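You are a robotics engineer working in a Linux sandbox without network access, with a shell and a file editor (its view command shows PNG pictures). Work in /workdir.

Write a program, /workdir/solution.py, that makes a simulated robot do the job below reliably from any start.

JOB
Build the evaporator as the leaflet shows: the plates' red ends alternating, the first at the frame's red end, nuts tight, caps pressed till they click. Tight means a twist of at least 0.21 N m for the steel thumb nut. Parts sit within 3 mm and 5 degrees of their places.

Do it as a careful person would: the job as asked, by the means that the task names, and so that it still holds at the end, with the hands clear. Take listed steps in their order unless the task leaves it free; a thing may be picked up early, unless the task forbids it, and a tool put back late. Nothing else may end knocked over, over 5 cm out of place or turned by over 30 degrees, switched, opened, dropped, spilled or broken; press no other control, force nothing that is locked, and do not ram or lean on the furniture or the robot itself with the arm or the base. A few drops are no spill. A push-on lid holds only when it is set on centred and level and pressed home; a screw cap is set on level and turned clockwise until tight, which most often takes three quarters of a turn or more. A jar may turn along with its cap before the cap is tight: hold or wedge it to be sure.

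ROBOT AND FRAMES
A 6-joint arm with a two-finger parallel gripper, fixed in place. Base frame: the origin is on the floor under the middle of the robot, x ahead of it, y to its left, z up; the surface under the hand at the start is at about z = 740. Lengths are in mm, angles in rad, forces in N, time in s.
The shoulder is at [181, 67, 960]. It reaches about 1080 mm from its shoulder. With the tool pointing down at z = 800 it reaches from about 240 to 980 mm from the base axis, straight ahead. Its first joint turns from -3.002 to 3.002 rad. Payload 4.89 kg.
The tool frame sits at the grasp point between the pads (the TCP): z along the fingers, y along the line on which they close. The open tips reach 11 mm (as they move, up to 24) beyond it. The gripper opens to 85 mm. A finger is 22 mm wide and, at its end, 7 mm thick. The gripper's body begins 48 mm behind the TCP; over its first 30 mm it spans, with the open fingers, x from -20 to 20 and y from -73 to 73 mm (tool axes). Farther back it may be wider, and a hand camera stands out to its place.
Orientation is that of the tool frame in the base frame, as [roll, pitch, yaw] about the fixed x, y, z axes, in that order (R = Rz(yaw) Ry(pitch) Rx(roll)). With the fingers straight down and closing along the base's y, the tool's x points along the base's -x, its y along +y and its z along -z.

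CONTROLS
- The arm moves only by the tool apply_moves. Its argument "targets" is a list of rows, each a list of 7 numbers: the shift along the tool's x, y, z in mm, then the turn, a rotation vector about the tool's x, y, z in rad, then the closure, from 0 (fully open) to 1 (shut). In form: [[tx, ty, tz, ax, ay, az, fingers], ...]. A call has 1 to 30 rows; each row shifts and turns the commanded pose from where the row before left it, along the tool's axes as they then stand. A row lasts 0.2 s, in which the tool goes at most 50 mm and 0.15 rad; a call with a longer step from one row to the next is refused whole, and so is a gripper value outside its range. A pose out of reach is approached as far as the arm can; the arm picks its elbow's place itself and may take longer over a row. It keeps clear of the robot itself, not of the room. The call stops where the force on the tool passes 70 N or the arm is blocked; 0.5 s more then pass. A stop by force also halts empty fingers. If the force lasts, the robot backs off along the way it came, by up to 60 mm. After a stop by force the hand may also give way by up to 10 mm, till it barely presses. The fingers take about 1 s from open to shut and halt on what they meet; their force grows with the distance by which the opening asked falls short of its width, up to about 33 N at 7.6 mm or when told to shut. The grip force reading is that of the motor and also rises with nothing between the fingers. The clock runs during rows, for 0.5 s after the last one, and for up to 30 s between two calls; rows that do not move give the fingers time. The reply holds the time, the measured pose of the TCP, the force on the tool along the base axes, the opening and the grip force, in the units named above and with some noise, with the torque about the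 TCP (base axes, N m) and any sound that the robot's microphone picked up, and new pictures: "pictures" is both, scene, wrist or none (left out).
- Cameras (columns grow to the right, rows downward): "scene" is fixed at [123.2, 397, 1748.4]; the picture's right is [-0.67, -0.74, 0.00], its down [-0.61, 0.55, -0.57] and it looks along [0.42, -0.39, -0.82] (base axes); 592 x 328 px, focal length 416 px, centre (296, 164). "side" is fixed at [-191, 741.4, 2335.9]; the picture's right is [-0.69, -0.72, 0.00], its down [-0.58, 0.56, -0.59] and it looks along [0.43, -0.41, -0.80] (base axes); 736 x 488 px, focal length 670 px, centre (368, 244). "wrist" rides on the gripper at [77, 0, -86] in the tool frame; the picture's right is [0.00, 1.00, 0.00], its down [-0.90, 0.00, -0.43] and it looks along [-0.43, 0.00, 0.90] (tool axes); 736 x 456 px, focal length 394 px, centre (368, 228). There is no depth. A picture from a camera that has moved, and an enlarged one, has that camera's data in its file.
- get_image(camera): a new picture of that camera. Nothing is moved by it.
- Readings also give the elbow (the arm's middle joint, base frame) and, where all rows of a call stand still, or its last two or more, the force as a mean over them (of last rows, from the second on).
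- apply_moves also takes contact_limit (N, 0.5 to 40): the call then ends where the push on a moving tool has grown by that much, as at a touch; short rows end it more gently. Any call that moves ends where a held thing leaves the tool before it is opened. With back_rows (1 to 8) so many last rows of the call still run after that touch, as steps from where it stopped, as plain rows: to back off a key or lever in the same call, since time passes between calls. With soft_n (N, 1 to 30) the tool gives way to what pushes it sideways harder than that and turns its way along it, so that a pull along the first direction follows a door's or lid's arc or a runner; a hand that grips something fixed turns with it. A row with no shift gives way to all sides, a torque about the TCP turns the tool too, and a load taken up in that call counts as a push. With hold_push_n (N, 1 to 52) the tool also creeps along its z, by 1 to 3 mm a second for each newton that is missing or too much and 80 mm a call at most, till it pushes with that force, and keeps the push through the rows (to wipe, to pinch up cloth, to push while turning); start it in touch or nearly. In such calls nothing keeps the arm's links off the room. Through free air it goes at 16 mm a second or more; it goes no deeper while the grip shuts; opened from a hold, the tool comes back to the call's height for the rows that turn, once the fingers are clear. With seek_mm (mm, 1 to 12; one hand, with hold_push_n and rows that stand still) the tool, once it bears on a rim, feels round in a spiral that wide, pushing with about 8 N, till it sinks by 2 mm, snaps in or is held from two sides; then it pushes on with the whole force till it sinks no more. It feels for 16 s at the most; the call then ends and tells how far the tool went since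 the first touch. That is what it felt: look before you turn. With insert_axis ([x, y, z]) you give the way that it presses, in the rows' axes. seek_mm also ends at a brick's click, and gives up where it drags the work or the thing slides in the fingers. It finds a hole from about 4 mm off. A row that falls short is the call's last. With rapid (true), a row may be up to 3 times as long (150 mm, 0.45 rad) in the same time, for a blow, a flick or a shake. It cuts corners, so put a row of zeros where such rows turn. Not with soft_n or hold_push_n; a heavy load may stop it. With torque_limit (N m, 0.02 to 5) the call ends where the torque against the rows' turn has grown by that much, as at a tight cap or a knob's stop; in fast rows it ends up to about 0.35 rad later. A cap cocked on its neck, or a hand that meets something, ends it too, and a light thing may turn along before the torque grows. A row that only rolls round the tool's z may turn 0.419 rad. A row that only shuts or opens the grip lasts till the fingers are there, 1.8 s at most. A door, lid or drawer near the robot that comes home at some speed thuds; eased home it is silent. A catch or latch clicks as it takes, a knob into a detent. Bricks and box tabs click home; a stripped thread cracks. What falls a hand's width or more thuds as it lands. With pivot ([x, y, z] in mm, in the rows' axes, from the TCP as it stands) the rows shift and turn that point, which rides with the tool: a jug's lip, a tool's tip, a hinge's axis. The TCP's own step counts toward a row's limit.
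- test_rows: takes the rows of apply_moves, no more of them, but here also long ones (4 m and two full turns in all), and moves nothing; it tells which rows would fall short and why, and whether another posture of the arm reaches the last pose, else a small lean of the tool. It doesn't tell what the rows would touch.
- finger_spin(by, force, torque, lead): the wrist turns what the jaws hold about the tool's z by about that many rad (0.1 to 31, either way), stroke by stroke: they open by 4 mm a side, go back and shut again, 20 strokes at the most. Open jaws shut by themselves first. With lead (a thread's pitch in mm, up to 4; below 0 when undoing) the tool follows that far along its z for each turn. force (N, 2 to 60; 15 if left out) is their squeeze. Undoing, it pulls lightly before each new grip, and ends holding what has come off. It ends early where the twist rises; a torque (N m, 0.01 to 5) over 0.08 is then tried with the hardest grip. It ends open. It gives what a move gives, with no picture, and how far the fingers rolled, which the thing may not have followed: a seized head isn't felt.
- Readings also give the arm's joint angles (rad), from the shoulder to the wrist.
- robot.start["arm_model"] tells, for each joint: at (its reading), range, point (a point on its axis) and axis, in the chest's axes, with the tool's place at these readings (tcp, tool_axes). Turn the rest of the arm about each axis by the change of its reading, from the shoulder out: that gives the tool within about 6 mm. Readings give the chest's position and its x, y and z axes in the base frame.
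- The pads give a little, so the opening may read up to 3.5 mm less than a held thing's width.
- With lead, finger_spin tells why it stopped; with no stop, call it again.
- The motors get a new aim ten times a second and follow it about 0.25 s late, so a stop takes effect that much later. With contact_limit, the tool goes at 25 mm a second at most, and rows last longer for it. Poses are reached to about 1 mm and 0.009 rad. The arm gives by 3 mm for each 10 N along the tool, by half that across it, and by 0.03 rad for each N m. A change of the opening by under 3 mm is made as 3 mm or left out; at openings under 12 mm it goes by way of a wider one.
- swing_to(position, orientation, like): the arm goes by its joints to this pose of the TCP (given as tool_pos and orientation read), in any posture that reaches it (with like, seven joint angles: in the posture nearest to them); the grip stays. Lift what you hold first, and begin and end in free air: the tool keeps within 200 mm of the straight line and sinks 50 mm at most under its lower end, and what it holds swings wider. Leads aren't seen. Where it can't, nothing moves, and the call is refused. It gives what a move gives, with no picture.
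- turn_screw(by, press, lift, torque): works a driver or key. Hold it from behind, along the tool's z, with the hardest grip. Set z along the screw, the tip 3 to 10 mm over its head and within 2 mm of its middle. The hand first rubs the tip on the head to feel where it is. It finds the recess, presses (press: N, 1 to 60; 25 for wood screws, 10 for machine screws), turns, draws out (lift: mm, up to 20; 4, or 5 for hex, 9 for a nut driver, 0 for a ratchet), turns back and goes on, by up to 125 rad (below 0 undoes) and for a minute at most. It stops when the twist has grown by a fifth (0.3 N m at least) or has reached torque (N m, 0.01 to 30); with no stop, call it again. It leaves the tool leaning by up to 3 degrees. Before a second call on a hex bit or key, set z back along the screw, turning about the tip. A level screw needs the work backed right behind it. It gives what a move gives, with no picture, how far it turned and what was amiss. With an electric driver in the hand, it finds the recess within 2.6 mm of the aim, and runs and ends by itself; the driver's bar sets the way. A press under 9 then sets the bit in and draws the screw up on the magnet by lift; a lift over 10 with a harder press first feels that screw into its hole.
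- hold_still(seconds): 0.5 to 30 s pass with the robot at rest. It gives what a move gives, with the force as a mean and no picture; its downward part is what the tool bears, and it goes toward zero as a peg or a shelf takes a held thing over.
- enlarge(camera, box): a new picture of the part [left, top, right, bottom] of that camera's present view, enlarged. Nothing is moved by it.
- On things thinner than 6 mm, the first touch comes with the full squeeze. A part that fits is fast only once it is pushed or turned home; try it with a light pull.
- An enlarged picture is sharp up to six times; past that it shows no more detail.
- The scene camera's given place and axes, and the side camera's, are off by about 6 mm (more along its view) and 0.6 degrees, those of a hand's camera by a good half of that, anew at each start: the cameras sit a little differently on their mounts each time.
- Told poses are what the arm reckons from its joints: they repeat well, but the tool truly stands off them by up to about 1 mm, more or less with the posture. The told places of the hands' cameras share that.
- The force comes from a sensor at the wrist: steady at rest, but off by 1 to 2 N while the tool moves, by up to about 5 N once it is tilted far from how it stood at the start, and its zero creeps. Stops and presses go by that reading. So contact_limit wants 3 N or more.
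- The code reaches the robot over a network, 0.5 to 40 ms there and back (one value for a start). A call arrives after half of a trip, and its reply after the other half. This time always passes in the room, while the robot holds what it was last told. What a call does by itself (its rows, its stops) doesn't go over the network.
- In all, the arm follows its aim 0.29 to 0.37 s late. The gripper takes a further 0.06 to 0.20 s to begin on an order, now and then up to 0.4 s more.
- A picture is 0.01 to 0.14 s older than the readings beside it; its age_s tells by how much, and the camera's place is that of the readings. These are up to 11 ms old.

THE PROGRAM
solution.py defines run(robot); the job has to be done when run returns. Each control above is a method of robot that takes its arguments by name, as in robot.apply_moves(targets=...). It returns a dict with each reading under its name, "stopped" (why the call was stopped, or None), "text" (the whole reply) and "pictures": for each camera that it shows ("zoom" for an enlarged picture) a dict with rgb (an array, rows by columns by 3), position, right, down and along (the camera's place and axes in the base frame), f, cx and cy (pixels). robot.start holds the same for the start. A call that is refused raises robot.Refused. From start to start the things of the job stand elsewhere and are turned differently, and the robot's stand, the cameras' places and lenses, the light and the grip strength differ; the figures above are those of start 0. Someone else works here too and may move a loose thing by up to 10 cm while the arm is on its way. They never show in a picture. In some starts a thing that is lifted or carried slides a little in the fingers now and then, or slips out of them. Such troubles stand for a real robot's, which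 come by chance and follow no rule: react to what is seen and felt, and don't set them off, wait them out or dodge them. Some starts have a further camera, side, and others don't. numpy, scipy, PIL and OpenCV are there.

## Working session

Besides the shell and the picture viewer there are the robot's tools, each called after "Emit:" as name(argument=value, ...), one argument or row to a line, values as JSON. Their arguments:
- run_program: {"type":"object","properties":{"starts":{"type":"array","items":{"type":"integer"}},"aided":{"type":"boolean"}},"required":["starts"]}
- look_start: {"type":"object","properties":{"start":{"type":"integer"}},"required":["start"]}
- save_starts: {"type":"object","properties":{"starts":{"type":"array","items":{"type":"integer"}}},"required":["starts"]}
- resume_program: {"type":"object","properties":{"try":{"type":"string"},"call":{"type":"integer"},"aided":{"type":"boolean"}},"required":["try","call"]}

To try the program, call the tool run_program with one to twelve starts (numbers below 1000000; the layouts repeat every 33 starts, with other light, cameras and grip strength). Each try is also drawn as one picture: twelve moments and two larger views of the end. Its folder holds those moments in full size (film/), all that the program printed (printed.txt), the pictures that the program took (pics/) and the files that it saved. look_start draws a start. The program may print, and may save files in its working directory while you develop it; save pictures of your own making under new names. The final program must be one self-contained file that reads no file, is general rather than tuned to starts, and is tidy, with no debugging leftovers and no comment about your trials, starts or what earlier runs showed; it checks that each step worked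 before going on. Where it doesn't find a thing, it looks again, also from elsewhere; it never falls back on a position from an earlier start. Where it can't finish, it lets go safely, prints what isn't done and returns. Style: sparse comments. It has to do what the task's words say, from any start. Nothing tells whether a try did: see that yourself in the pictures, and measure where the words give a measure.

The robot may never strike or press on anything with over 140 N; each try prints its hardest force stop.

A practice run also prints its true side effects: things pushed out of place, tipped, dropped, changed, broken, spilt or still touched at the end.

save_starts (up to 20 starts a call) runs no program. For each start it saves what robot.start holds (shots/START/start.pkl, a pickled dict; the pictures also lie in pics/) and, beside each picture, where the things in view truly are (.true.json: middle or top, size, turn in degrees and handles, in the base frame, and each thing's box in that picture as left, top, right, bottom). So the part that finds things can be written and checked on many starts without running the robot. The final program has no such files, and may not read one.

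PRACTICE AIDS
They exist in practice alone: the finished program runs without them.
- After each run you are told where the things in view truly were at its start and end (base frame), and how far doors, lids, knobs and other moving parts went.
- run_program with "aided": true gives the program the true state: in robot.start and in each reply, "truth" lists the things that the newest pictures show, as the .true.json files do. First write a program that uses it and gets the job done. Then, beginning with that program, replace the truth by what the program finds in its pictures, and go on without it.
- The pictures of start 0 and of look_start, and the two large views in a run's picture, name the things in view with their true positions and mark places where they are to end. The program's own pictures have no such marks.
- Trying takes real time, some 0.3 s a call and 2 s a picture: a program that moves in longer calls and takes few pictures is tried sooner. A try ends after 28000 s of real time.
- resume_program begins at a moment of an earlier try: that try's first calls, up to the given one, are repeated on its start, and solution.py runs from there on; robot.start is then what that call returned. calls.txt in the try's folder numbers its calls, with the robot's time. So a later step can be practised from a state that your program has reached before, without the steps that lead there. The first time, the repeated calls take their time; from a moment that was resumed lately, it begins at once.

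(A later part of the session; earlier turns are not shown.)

View /workdir/m1.png

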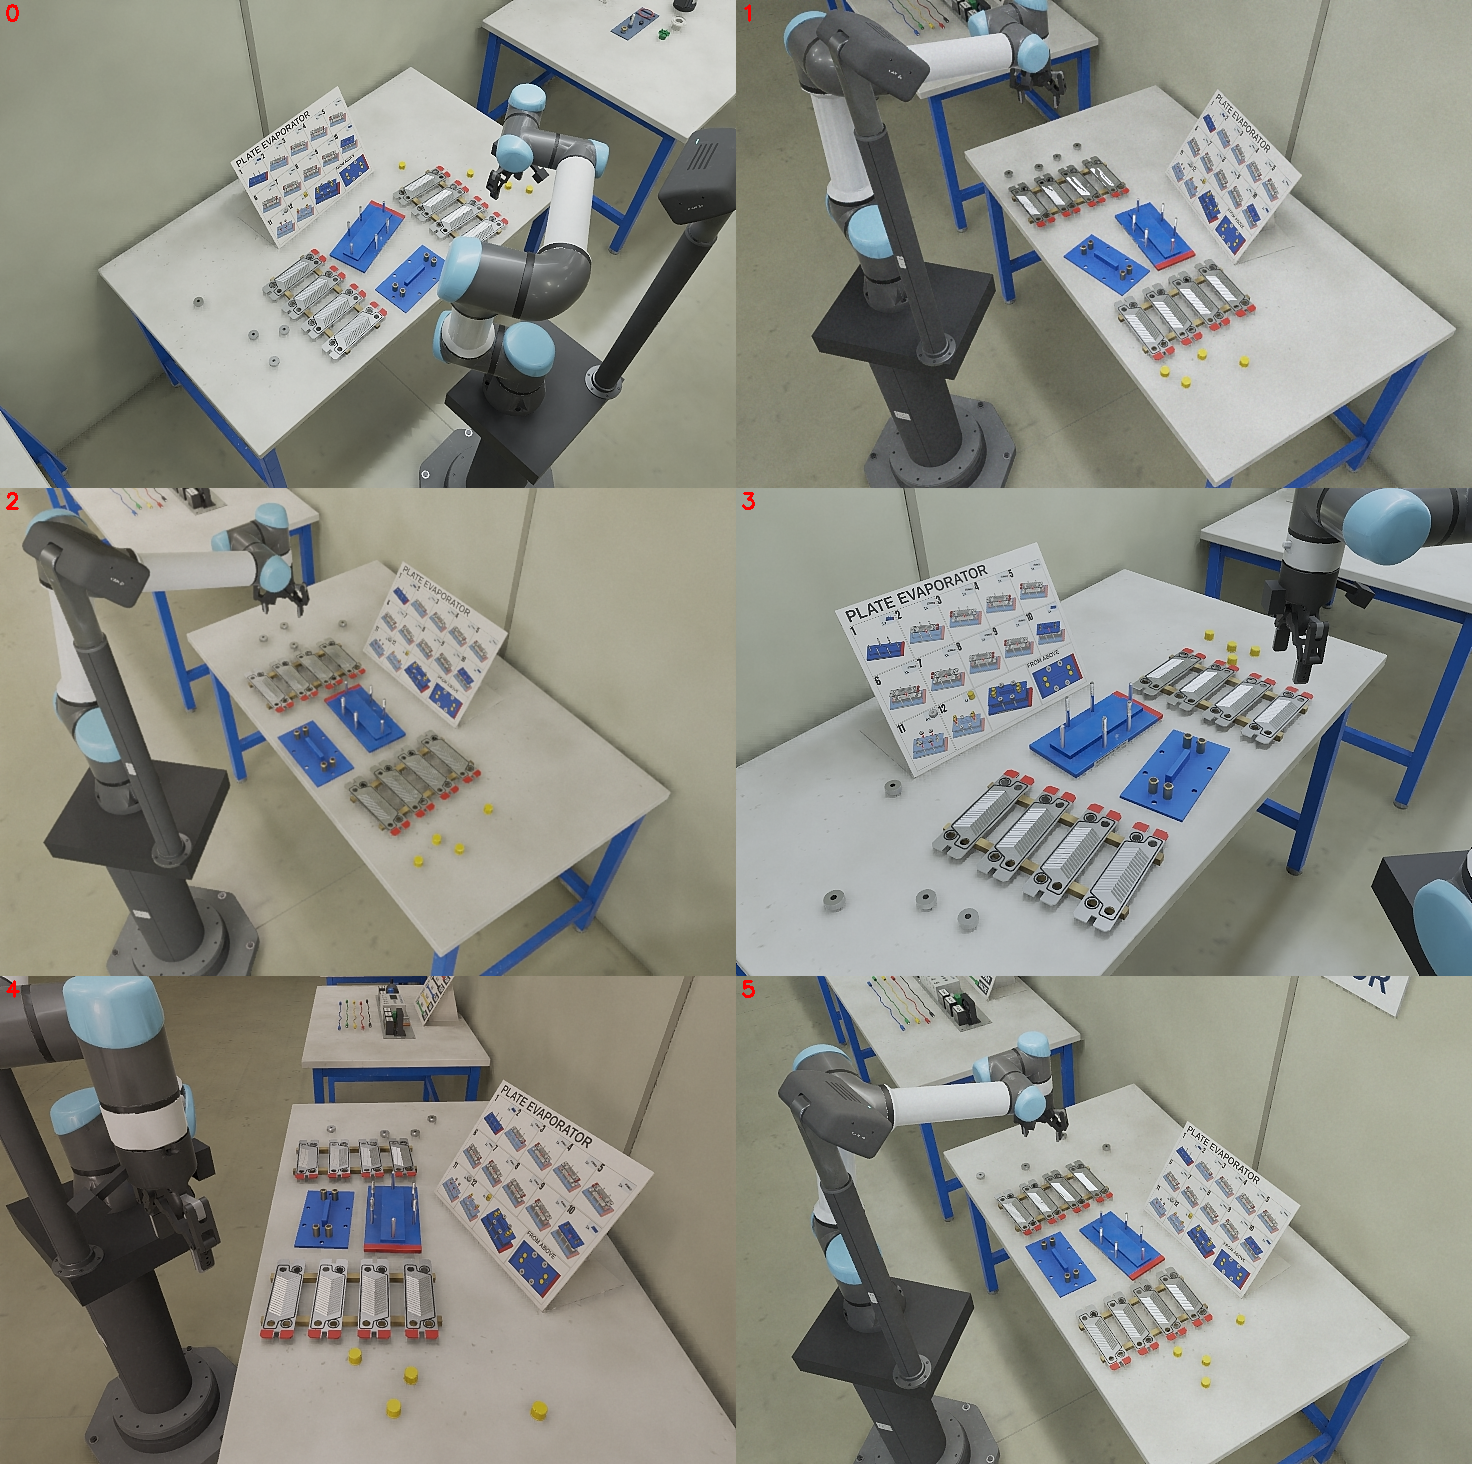

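View /workdir/m2.png

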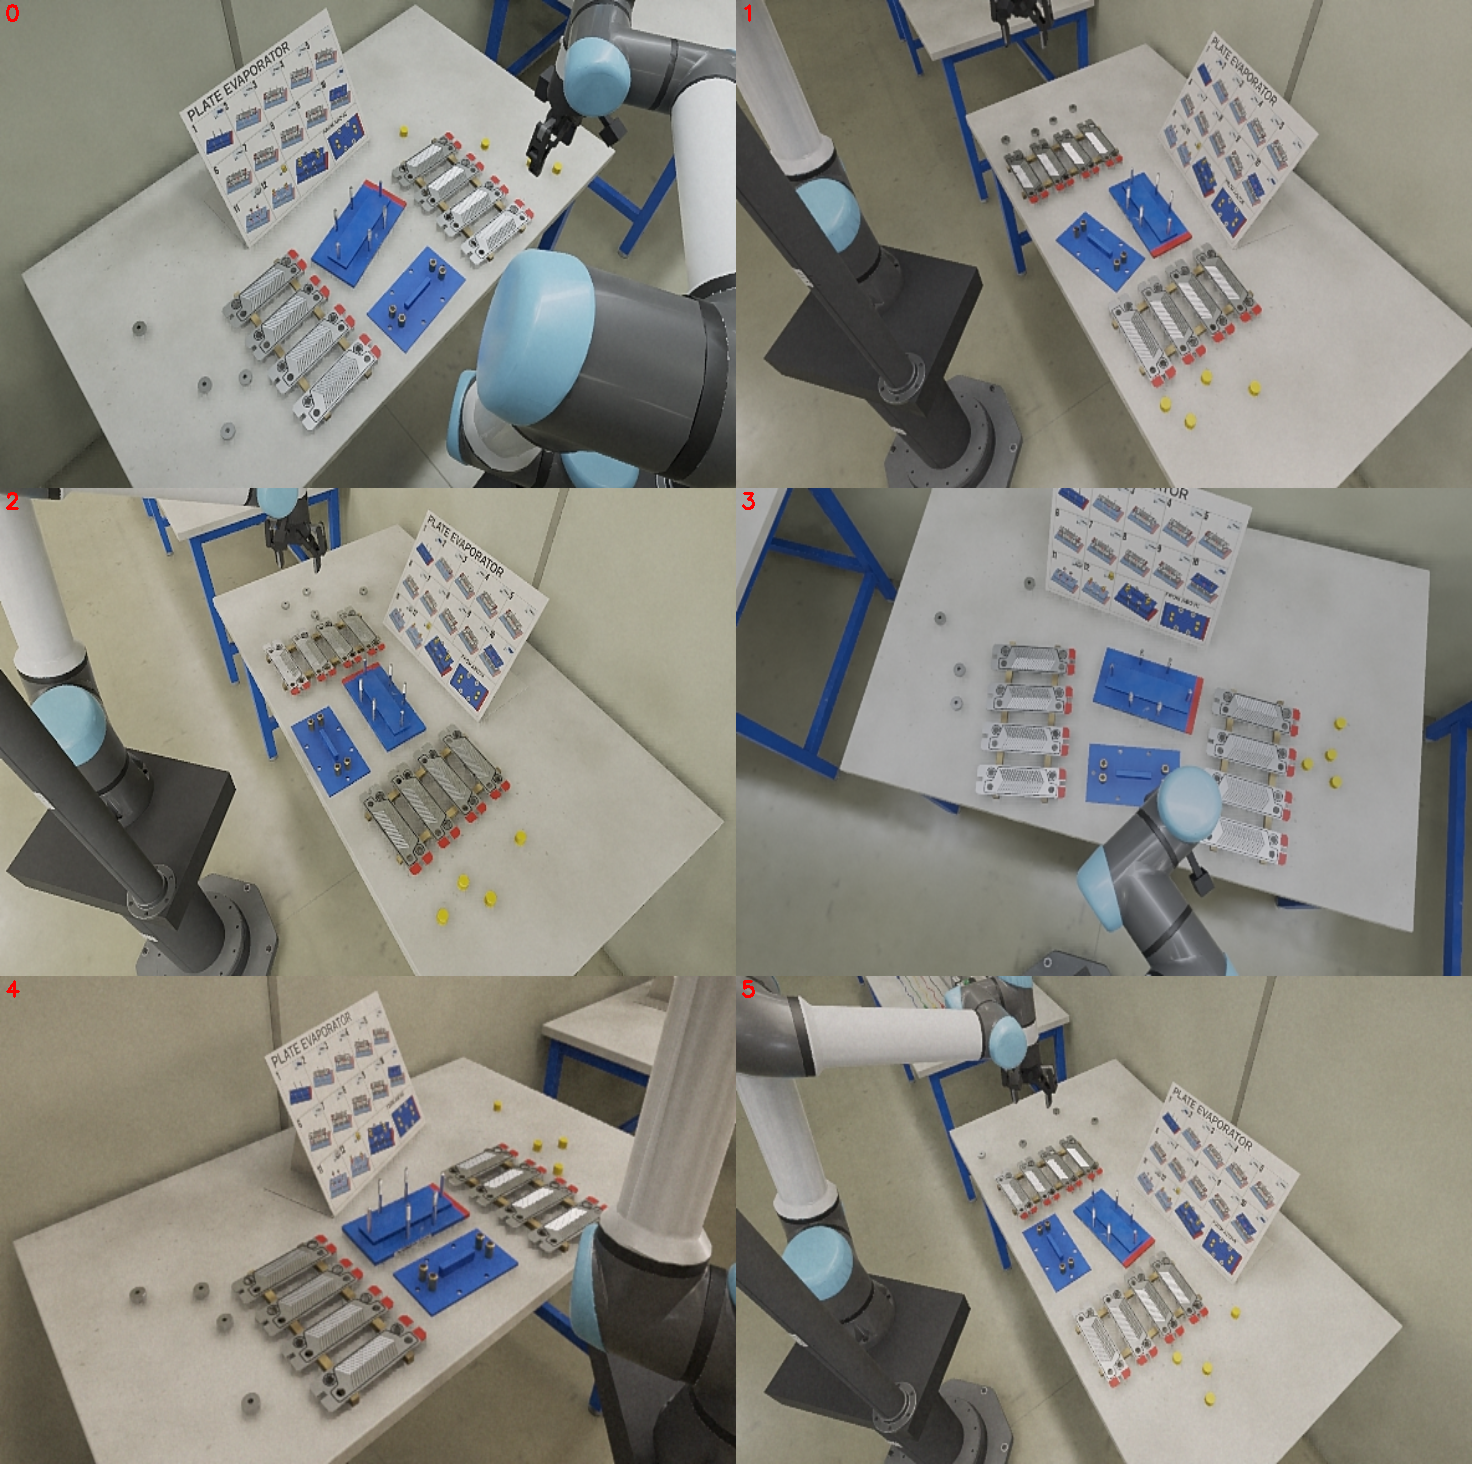

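```bash
cd /workdir && cat > solution.py <<'E'
import numpy as np, pickle, cv2
from scipy.spatial.transform import Rotation as Rot

def run(robot):
    st={'r':robot.start}
    def pose():
        r=st['r']; return np.array(r['tool_pos'],float), Rot.from_euler('xyz',r['orientation']).as_matrix()
    def go(p,R,g=0.0):
        p0,R0=pose()
        rv=Rot.from_matrix(R0.T@R).as_rotvec()
        n=int(max(np.ceil(np.linalg.norm(p-p0)/45),np.ceil(np.linalg.norm(rv)/0.14),1))
        rows=[];Rc=R0
        for i in range(n):
            rows.append(list(Rc.T@(p-p0)/n)+list(rv/n)+[g]); Rc=Rc@Rot.from_rotvec(rv/n).as_matrix()
        rows.append([0]*6+[g])
        st['r']=robot.apply_moves(targets=[[float(a) for a in r] for r in rows[:30]])
        print(p, st['r']['text'])
    def down(yaw,pitch=0):
        return Rot.from_euler('z',yaw).as_matrix()@Rot.from_euler('y',pitch).as_matrix()@np.diag([-1.,1,-1])
    def snap(name,boxes=()):
        r=robot.get_image(camera='wrist')
        pickle.dump(r,open(name+'.pkl','wb'))
        for i,b in enumerate(boxes):
            r=robot.enlarge(camera='wrist',box=list(b))
            print(r['text'], {k:v for k,v in r['pictures']['zoom'].items() if k!='rgb'}, r['pictures']['zoom']['rgb'].shape)
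            pickle.dump(r,open(name+f'_z{i}.pkl','wb'))
    go(np.array([560,-93,1050.]),down(0,-0.35))
    snap('leaf',[(184,0,552,228),(184,114,552,342)])
    go(np.array([620,-93,960.]),down(0,-0.6))
    snap('leaf2',[(100,0,400,186),(340,0,640,186),(100,120,400,306),(340,120,640,306)])
    go(np.array([640,-93,900.]),down(0.26))
    snap('frame',[(184,114,552,342)])
    go(np.array([475,-86,860.]),down(0.07))
    snap('press',[(184,114,552,342)])
    go(np.array([465,155,850.]),down(0.0))
    snap('plate',[(184,114,552,342)])
    go(np.array([598,291,850.]),down(0.0))
    go(np.array([598,291,800.]),down(0.0))
    snap('nut',[(284,144,452,280)])
    go(np.array([598,291,950.]),down(0.0))
    go(np.array([452,-581,950.]),down(0.0))
    go(np.array([452,-581,800.]),down(0.0))
    snap('cap',[(284,144,452,280)])
E
```

```text
(no output)
```

Emit:
run_program(
  starts=[0],
  aided=true,
)

```text
start 0: the program ran to its end; ended at 21 s after 28 calls; force stops 0; side effects: none; picture: runs/003_start0/film.png
truly, at the start (base frame, mm): evaporator frame middle [672.0, -93.0, 780.0], turned -75.0 degrees; channel plate middle [465.0, 155.0, 756.0], turned -89.0 degrees; channel plate middle [446.0, -332.0, 756.0], turned -95.0 degrees; channel plate middle [548.0, 155.0, 756.0], turned -89.0 degrees; channel plate middle [529.0, -337.0, 756.0], turned -96.0 degrees; channel plate middle [631.0, 155.0, 756.0], turned -89.0 degrees; channel plate middle [612.0, -343.0, 756.0], turned -95.0 degrees; channel plate middle [714.0, 155.0, 756.0], turned -89.0 degrees; channel plate middle [695.0, -348.0, 756.0], turned -96.0 degrees; blue pressure plate middle [475.0, -86.0, 756.0], turned -86.0 degrees; steel thumb nut middle [544.0, 369.0, 748.0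], turned -76.0 degrees; steel thumb nut middle [598.0, 291.0, 748.0], turned -84.0 degrees; steel thumb nut middle [643.0, 359.0, 748.0], turned -44.0 degrees; steel thumb nut middle [830.0, 405.0, 748.0], turned -66.0 degrees; yellow port cap middle [452.0, -581.0, 749.0], turned 139.0 degrees; yellow port cap middle [624.0, -499.0, 749.0], turned -95.0 degrees
truly, at the end (base frame, mm): evaporator frame middle [672.0, -93.0, 780.0], turned -75.0 degrees; channel plate middle [465.0, 155.0, 756.0], turned -89.0 degrees; channel plate middle [446.0, -332.0, 756.0], turned -95.0 degrees; channel plate middle [548.0, 155.0, 756.0], turned -89.0 degrees; channel plate middle [529.0, -337.0, 756.0], turned -96.0 degrees; channel plate middle [631.0, 155.0, 756.0], turned -89.0 degrees; channel plate middle [612.0, -343.0, 756.0], turned -95.0 degrees; channel plate middle [714.0, 155.0, 756.0], turned -89.0 degrees; channel plate middle [695.0, -348.0, 756.0], turned -96.0 degrees; blue pressure plate middle [475.0, -86.0, 756.0], turned -86.0 degrees; steel thumb nut middle [544.0, 369.0, 748.0], turned -76.0 degrees; steel thumb nut middle [598.0, 291.0, 748.0], turned -84.0 degrees; steel thumb nut middle [643.0, 359.0, 748.0], turned -44.0 degrees; steel thumb nut middle [830.0, 405.0, 748.0], turned -66.0 degrees; yellow port cap middle [452.0, -581.0, 749.0], turned 139.0 degrees; yellow port cap middle [624.0, -499.0, 749.0], turned -95.0 degrees
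ow a turn about the tool's z of: [2.793, -3.316]
chest position: [-0.0, 0.1, 959.9]
chest axes: [[1.0, 0.0, 0.0], [0.0, 1.0, 0.0], [0.0, 0.0, 1.0]]
[598. 291. 800.] time_s: 12.5
tool_pos: [598.2, 290.5, 800.2]
orientation: [-3.14, 0.0, -3.14]
force: [0.4, -0.5, 0.3]
wrist_torque: [0.06, 0.06, 0.01]
finger_gap: 85.1
finger_force: 0.2
joint angles: [0.274, 0.55, 0.0, 1.817, 2.367, 1.573, 0.272]
elbow: [271.8, 66.9, 1322.1]
joints allow a turn about the tool's z of: [2.793, -3.316]
chest position: [-0.0, 0.1, 959.9]
chest axes: [[1.0, 0.0, 0.0], [0.0, 1.0, 0.0], [0.0, 0.0, 1.0]]
3.35 times; it has an f, cx and cy of its own {'position': array([521.8, 290.3, 886.9]), 'right': array([-8.0e-04,  1.0e+00, -2.2e-03]), 'down': array([0.9023, 0.0017, 0.4311]), 'along': array([ 0.4311, -0.0016, -0.9023]), 'f': 1319.7, 'cx': 368.0, 'cy': 281.6, 'age_s': 0.09} (456, 736, 3)
[598. 291. 950.] time_s: 14.2
tool_pos: [598.1, 290.8, 950.7]
orientation: [-3.14, 0.0, -3.14]
force: [0.3, -0.4, -0.7]
wrist_torque: [0.05, 0.04, 0.0]
finger_gap: 85.1
finger_force: 0.0
joint angles: [0.276, 0.342, 0.0, 1.67, 2.012, 1.573, 0.274]
elbow: [195.0, 46.1, 1359.9]
joints allow a turn about the tool's z of: [2.793, -3.316]
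chest position: [-0.0, 0.1, 959.9]
chest axes: [[1.0, 0.0, 0.0], [0.0, 1.0, 0.0], [0.0, 0.0, 1.0]]
[ 452. -581.  950.] time_s: 19.0
tool_pos: [451.4, -580.9, 950.0]
orientation: [3.142, 0.0, -3.14]
force: [0.2, -0.4, 0.5]
wrist_torque: [0.04, 0.03, 0.0]
finger_gap: 85.1
finger_force: 0.0
joint angles: [-1.171, 0.539, 0.0, 1.377, 1.916, 1.571, -1.173]
elbow: [151.9, -199.0, 1324.8]
joints allow a turn about the tool's z of: [4.189, -1.745]
chest position: [-0.0, 0.1, 959.9]
chest axes: [[1.0, -0.0001, 0.0], [0.0001, 1.0, 0.0], [0.0, 0.0, 1.0]]
[ 452. -581.  800.] time_s: 20.6
tool_pos: [452.8, -580.9, 800.0]
orientation: [-3.14, 0.0, -3.14]
force: [-0.1, -0.4, 0.5]
wrist_torque: [0.04, -0.02, 0.01]
finger_gap: 85.1
finger_force: 0.0
joint angles: [-1.169, 0.712, 0.0, 1.517, 2.231, 1.571, -1.171]
elbow: [175.1, -252.9, 1282.0]
joints allow a turn about the tool's z of: [4.189, -1.745]
chest position: [-0.0, 0.1, 959.9]
chest axes: [[1.0, 0.0, 0.0], [0.0, 1.0, 0.0], [0.0, 0.0, 1.0]]
3.35 times; it has an f, cx and cy of its own {'position': array([ 376. , -580.8,  886.6]), 'right': array([-7.0e-04,  1.0e+00, -1.6e-03]), 'down': array([0.9022, 0.0013, 0.4314]), 'along': array([ 0.4314, -0.0011, -0.9022]), 'f': 1319.7, 'cx': 368.0, 'cy': 281.6, 'age_s': 0.079} (456, 736, 3)
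```

```bash
cd /workdir && ls -R runs/003_start0 | head -80; cat runs/003_start0/calls.txt; head -40 runs/003_start0/printed.txt
```

```text
runs/003_start0:
calls.txt
cap.pkl
cap_z0.pkl
film
film.png
frame.pkl
frame_z0.pkl
leaf.pkl
leaf2.pkl
leaf2_z0.pkl
leaf2_z1.pkl
leaf2_z2.pkl
leaf2_z3.pkl
leaf_z0.pkl
leaf_z1.pkl
nut.pkl
nut_z0.pkl
pics
plate.pkl
plate_z0.pkl
press.pkl
press_z0.pkl
printed.txt
solution.py

runs/003_start0/film:
00_0s.png
01_0s.png
02_6s.png
03_6s.png
04_6s.png
05_11s.png
06_11s.png
07_19s.png
08_19s.png
09_19s.png
10_21s.png
11_21s.png

runs/003_start0/pics:
000_scene.json
000_scene.png
000_side.json
000_side.png
000_wrist.json
000_wrist.png
002_wrist.json
002_wrist.png
003_zoom.json
003_zoom.png
004_zoom.json
004_zoom.png
006_wrist.json
006_wrist.png
007_zoom.json
007_zoom.png
008_zoom.json
008_zoom.png
009_zoom.json
009_zoom.png
010_zoom.json
010_zoom.png
013_wrist.json
013_wrist.png
014_zoom.json
014_zoom.png
016_wrist.json
016_wrist.png
017_zoom.json
017_zoom.png
019_wrist.json
019_wrist.png
020_zoom.json
020_zoom.png
024_wrist.json
024_wrist.png
025_zoom.json
025_zoom.png
030_wrist.json
1 2.1 s apply_moves
2 2.1 s get_image
3 2.1 s enlarge
4 2.1 s enlarge
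5 3.6 s apply_moves
6 3.6 s get_image
7 3.6 s enlarge
8 3.7 s enlarge
9 3.7 s enlarge
10 3.7 s enlarge
11 5.6 s apply_moves
12 5.6 s get_image
13 5.6 s enlarge
14 7.2 s apply_moves
15 7.3 s get_image
16 7.3 s enlarge
17 9.3 s apply_moves
18 9.4 s get_image
19 9.4 s enlarge
20 11.2 s apply_moves
21 12.5 s apply_moves
22 12.5 s get_image
23 12.5 s enlarge
24 14.2 s apply_moves
25 19.0 s apply_moves
26 20.6 s apply_moves
27 20.6 s get_image
28 20.7 s enlarge
[ 560.  -93. 1050.] time_s: 2.1
tool_pos: [560.7, -93.4, 1049.9]
orientation: [3.142, 0.346, -3.138]
force: [0.4, -0.8, 0.0]
wrist_torque: [0.1, 0.02, 0.04]
finger_gap: 85.1
finger_force: 0.0
joint angles: [-0.538, -0.134, 0.0, 2.051, 2.217, 1.395, -0.515]
elbow: [14.9, 35.1, 1381.1]
joints allow a turn about the tool's z of: [3.491, -2.443]
chest position: [-0.0, 0.1, 959.9]
chest axes: [[1.0, 0.0001, 0.0], [-0.0001, 1.0, 0.0], [0.0, 0.0, 1.0]]
2.00 times; it has an f, cx and cy of its own {'position': array([ 459.5,  -93.8, 1105.5]), 'right': array([-0.0016,  1.    , -0.    ]), 'down': array([0.7026, 0.0011, 0.7116]), 'along': array([ 0.7116,  0.0012, -0.7026]), 'f': 787.2, 'cx': 368.0, 'cy': 456.0, 'age_s': 0.073} (456, 736, 3)
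2.00 times; it has an f, cx and cy of its own {'position': array([ 459.5,  -93.8, 1105.5]), 'right': array([-1.6e-03,  1.0e+00,  1.0e-04]), 'down': array([0.7025, 0.0011, 0.7117]), 'along': array([ 0.7117,  0.0012, -0.7025]), 'f': 787.2, 'cx': 368.0, 'cy': 228.0, 'age_s': 0.093} (456, 736, 3)
[620. -93. 960.] time_s: 3.6
tool_pos: [619.8, -93.5, 960.8]
orientation: [-3.14, 0.604, -3.142]
force: [-0.3, -1.4, 0.7]
wrist_torque: [0.16, -0.01, 0.1]
finger_gap: 85.1
finger_force: 0.0
joint angles: [-0.532, 0.106, 0.0, 2.239, 2.883, 1.279, -0.45]
elbow: [102.2, -16.9, 1383.0]
joints allow a turn about the tool's z of: [3.491, -2.618]
chest position: [-0.0, 0.1, 959.9]
chest axes: [[1.0, 0.0, 0.0], [0.0, 1.0, 0.0], [0.0, 0.0, 1.0]]
2.45 times; it has an f, cx and cy of its own {'position': array([508.2, -93.1, 988.6]), 'right': array([ 0.0033,  1.    , -0.0016]), 'down': array([ 4.976e-01, -2.000e-04,  8.674e-01]), 'along': array([ 0.8674, -0.0036, -0.4976]), 'f': 964.9, 'cx': 657.3, 'cy': 559.0, 'age_s': 0.067} (456, 736, 3)
2.45 times; it has an f, cx and cy of its own {'position': array([508.2, -93.1, 988.6]), 'right': array([ 0.0034,  1.    , -0.0016]), 'down': array([ 4.976e-01, -2.000e-04,  8.674e-01]), 'along': array([ 0.8674, -0.0036, -0.4976]), 'f': 964.9, 'cx': 68.9, 'cy': 559.0, 'age_s': 0.087} (456, 736, 3)
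2.45 times; it has an f, cx and cy of its own {'position': array([508.1, -93.1, 988.5]), 'right': array([ 0.0034,  1.    , -0.0015]), 'down': array([ 4.975e-01, -3.000e-04,  8.675e-01]), 'along': array([ 0.8675, -0.0036, -0.4975]), 'f': 964.9, 'cx': 657.3, 'cy': 264.8, 'age_s': 0.084} (456, 736, 3)
2.45 times; it has an f, cx and cy of its own {'position': array([508.1, -93.1, 988.5]), 'right': array([ 0.0034,  1.    , -0.0015]), 'down': array([ 4.975e-01, -3.000e-04,  8.675e-01]), 'along': array([ 0.8675, -0.0037, -0.4975]), 'f': 964.9, 'cx': 68.9, 'cy': 264.8, 'age_s': 0.081} (456, 736, 3)
[640. -93. 900.] time_s: 5.6
tool_pos: [640.3, -93.1, 899.3]
orientation: [3.138, 0.002, -2.885]
force: [0.1, -0.1, 0.3]
wrist_torque: [-0.01, 0.02, 0.0]
finger_gap: 85.1
finger_force: 0.0
joint angles: [-0.391, 0.351, 0.0, 1.808, 2.159, 1.567, -0.648]
elbow: [197.9, -49.2, 1359.0]
joints allow a turn about the tool's z of: [3.665, -2.269]
```

View /workdir/runs/003_start0/film.png

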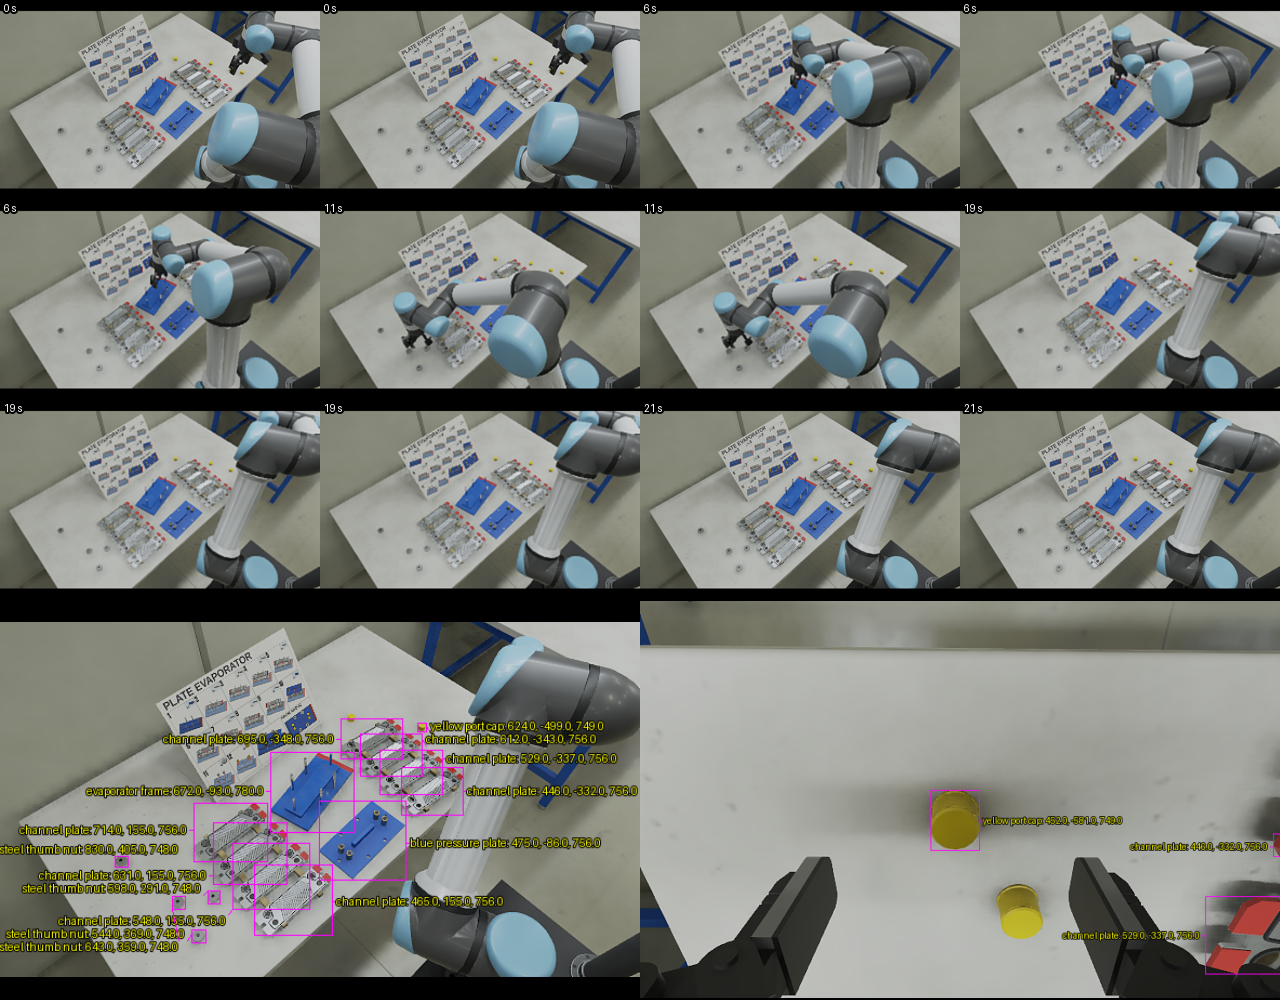

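```bash
cd /workdir && python3 -c "
import cv2,numpy as np
P='runs/003_start0/pics/'
r=lambda n: cv2.imread(P+n+'.png')[::-1,::-1]
cv2.imwrite('m1.png',np.vstack([np.hstack([r('002_wrist'),r('006_wrist')]),np.hstack([r('010_zoom'),r('009_zoom')]),np.hstack([r('008_zoom'),r('007_zoom')])]))
r=lambda n: cv2.imread(P+n+'.png')
cv2.imwrite('m2.png',np.vstack([np.hstack([r('013_wrist'),r('014_zoom')]),np.hstack([r('016_wrist'),r('017_zoom')]),np.hstack([r('019_wrist'),r('020_zoom')]),np.hstack([r('024_wrist'),r('025_zoom')])]))
"
```

```text
(no output)
```

View /workdir/m1.png

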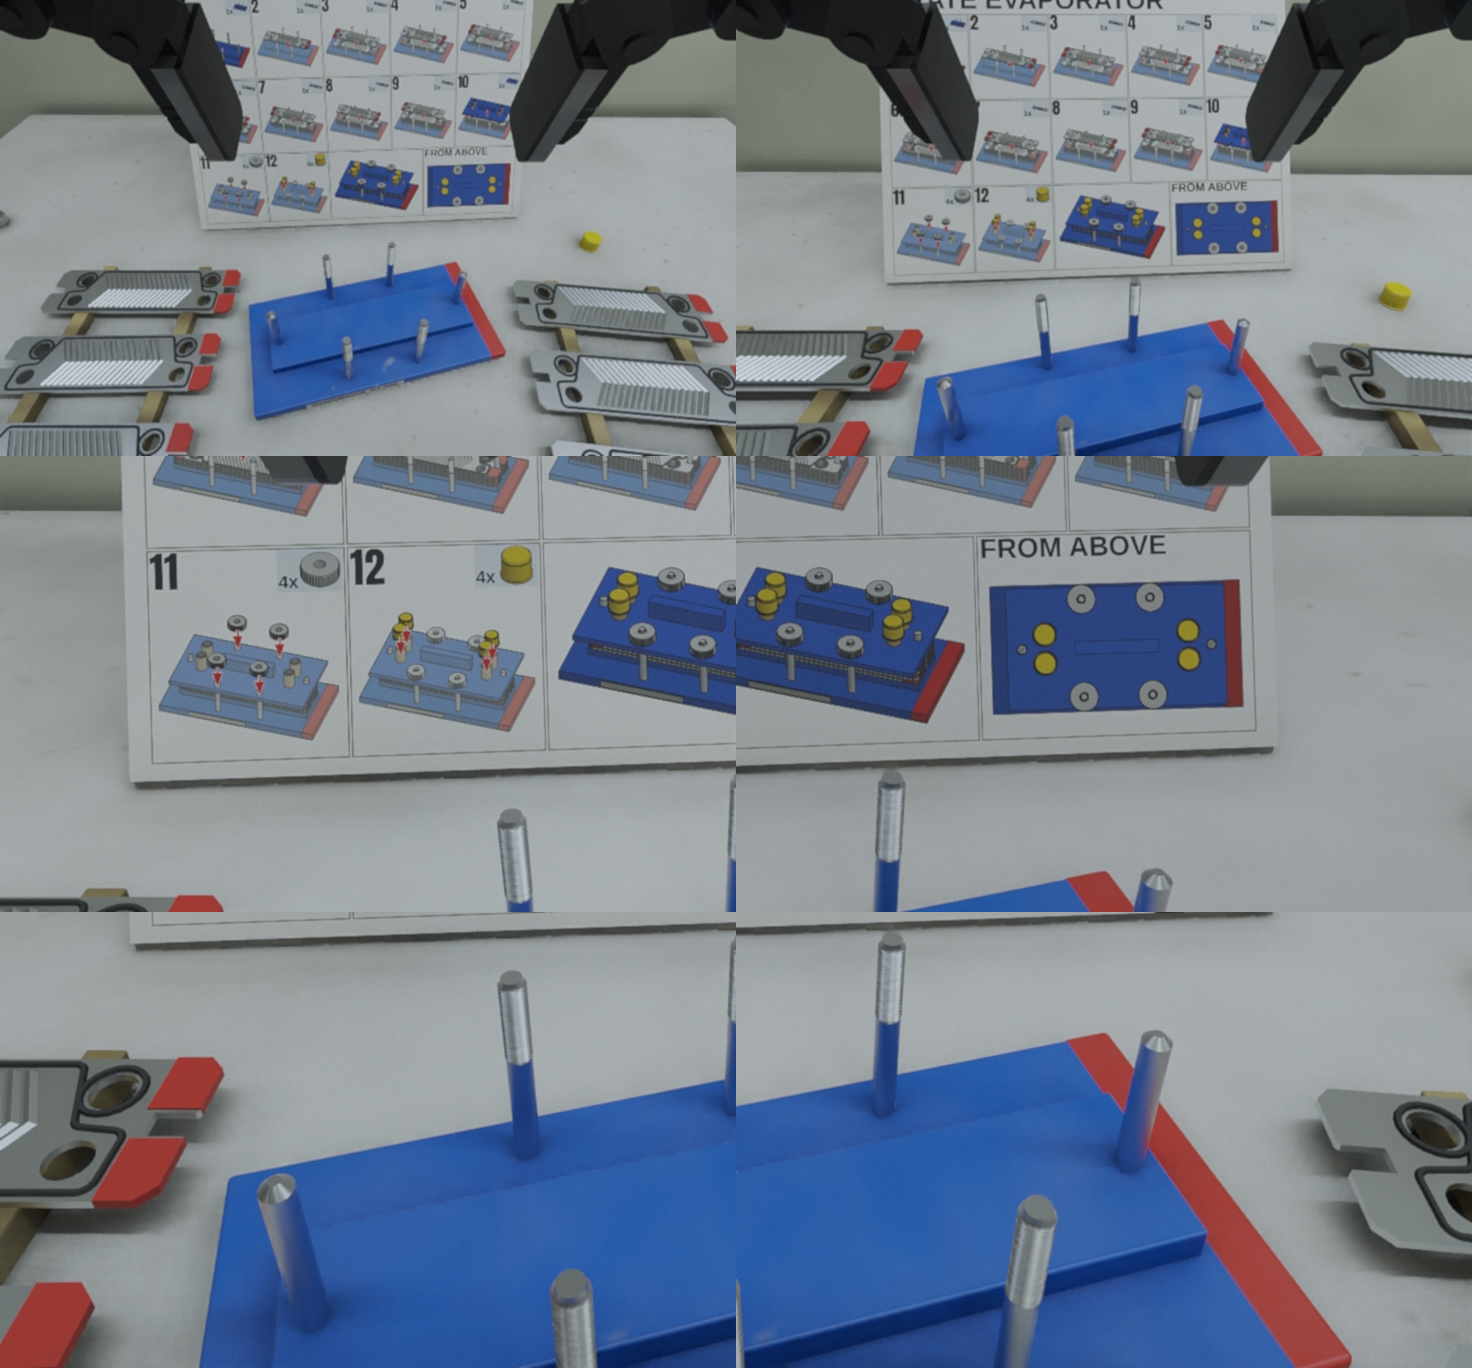

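View /workdir/m2.png

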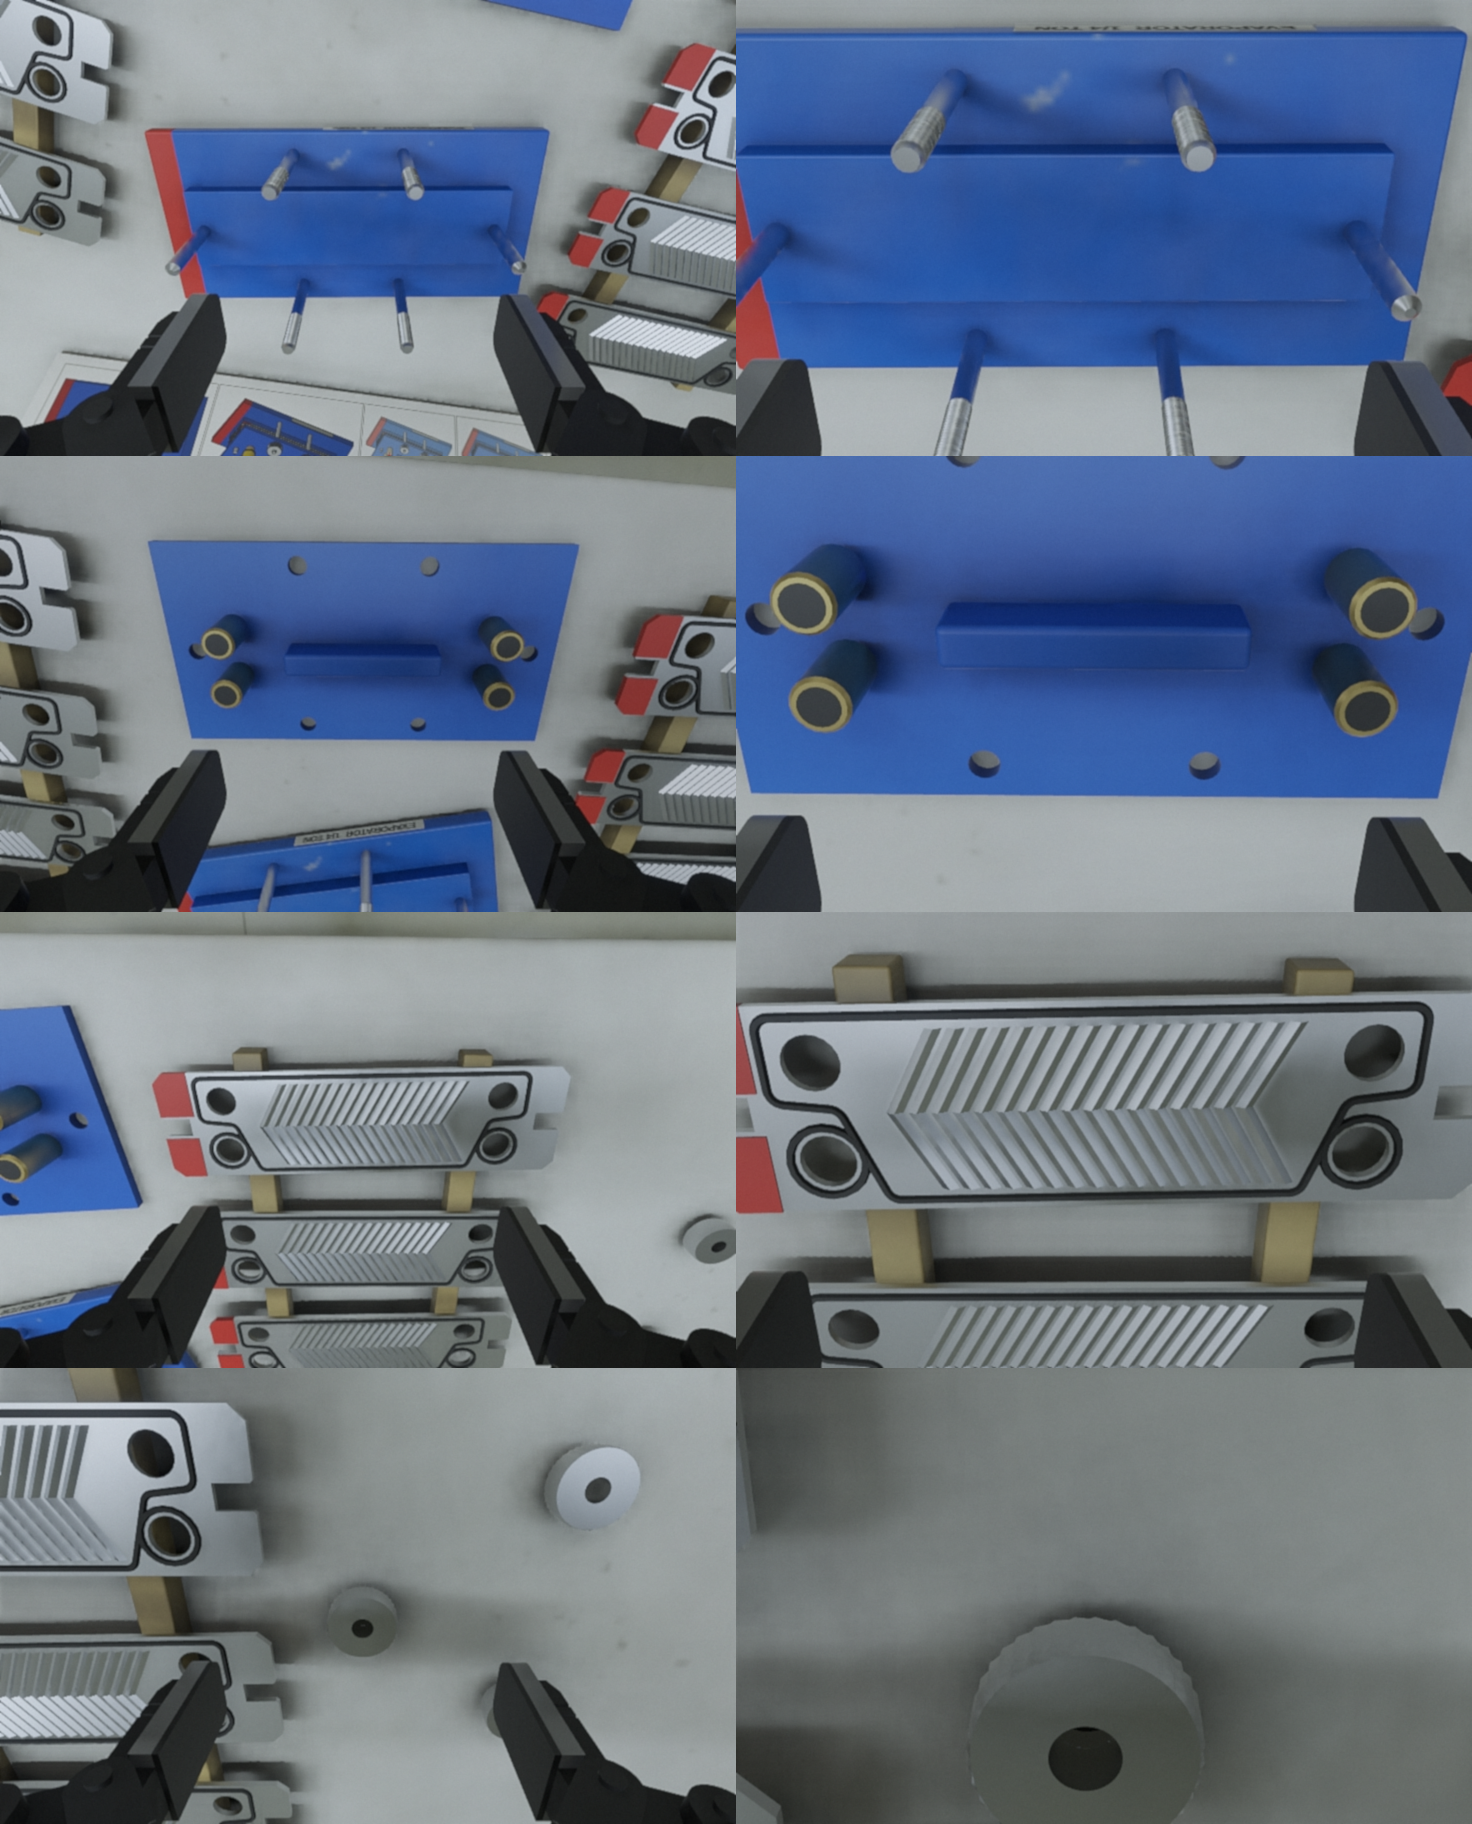

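```bash
mkdir -p /workdir/dev && cd /workdir && cat > dev/base.py <<'E'
import numpy as np, pickle, cv2
from scipy.spatial.transform import Rotation as Rot
def down(yaw,pitch=0):
    return Rot.from_euler('z',yaw).as_matrix()@Rot.from_euler('y',pitch).as_matrix()@np.diag([-1.,1,-1])
class B:
    def __init__(s,robot):
        s.robot=robot; s.r=robot.start; s.g=0.0; s.shots={}
    def pose(s):
        return np.array(s.r['tool_pos'],float), Rot.from_euler('xyz',s.r['orientation']).as_matrix()
    def show(s,tag=''):
        r=s.r
        print(tag,r['time_s'],r['tool_pos'],r['orientation'],'F',r['force'],'T',r['wrist_torque'],'gap',r['finger_gap'],r['finger_force'],r['stopped'],{k:v for k,v in r.items() if k not in ('time_s','tool_pos','orientation','force','wrist_torque','finger_gap','finger_force','stopped','text','pictures','truth','chest position','chest axes','elbow','arm_model')})
    def go(s,p,R=None,g=None,step=45,still=1,**kw):
        if g is not None: s.g=g
        p=np.array(p,float)
        p0,R0=s.pose()
        if R is None: R=R0
        rv=Rot.from_matrix(R0.T@R).as_rotvec()
        n=int(max(np.ceil(np.linalg.norm(p-p0)/step),np.ceil(np.linalg.norm(rv)/0.14),1))
        rows=[];Rc=R0
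        for i in range(n):
            rows.append(list(Rc.T@(p-p0)/n)+list(rv/n)+[s.g]); Rc=Rc@Rot.from_rotvec(rv/n).as_matrix()
        rows+=[[0]*6+[s.g]]*still
        while rows:
            s.r=s.robot.apply_moves(targets=[[float(a) for a in r] for r in rows[:30]],**kw); rows=rows[30:]
        s.show('go %s'%np.round(p,1))
    def rows(s,rows,**kw):
        s.r=s.robot.apply_moves(targets=[[float(a) for a in r] for r in rows],**kw); s.show('rows')
    def snap(s,name,boxes=()):
        r=s.robot.get_image(camera='wrist')
        L=[r]
        for i,b in enumerate(boxes):
            L.append(s.robot.enlarge(camera='wrist',box=[int(a) for a in b]))
        pickle.dump((s.r,L),open(name+'.pkl','wb'))
        return r
E
cat > dev/e2.py <<'E'
def run(robot):
    b=B(robot)
    r=robot.get_image(camera='wrist'); print({k:v for k,v in r.items() if k not in('pictures','truth')})
    b.go([560,-93,1050],down(0))
    for i in range(3): b.rows([[0]*7])
    for i in range(3): b.rows([[0.3,0,0,0,0,0,0]])
    for i in range(3): b.go([560,-93,1050],down(0))
    b.go([660,-93,1060],down(0,-0.6))
    b.snap('leaf',[(200,60,380,172),(360,60,540,172),(200,160,380,272),(360,160,540,272)])
    C=np.array([672,-93,0.])
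    for i,y in enumerate([0.26,0.26+1.5,0.26-1.5,0.26+0.8,0.26-0.8]):
        R=down(y)
        b.go(C+[0,0,920]+R[:,0]*25,R)
        b.snap(f'frame{i}',[(184,114,552,342)])
    b.go([560,-93,1000],down(0))
    C=np.array([475,-86,0.])
    for i,y in enumerate([0.07,0.07+1.57,0.07-1.57,2.4]):
        R=down(y)
        b.go(C+[0,0,880]+R[:,0]*10,R)
        b.snap(f'press{i}',[(184,114,552,342)])
    b.go([465,155,900],down(1.0))
    C=np.array([465,155,0.])
    for i,y in enumerate([1.57,0,-1.57]):
        R=down(y)
        b.go(C+[0,0,860]+R[:,0]*0,R)
        b.snap(f'plate{i}',[(184,114,552,342)])
    b.go([400,-93,950],down(0))
    b.go([420,-93,850],down(0,-0.7))
    b.snap('obl0',[(184,0,552,228),(184,114,552,342),(184,228,552,456)])
    b.go([420,-93,950],down(0,-0.7))
    b.go([480,369,950],down(0,-0.7))
    b.go([480,369,800],down(0,-0.8))
    b.snap('obl1',[(284,60,452,164),(284,130,452,234)])
    b.go([480,369,950],down(0,-0.7))
    b.go([400,-581,950],down(0,-0.7))
    b.go([400,-581,800],down(0,-0.8))
    b.snap('obl2',[(284,60,452,164),(284,130,452,234)])
    b.go([400,-581,950],down(0,0))
E
cat dev/base.py dev/e2.py > solution.py
```

```text
(no output)
```

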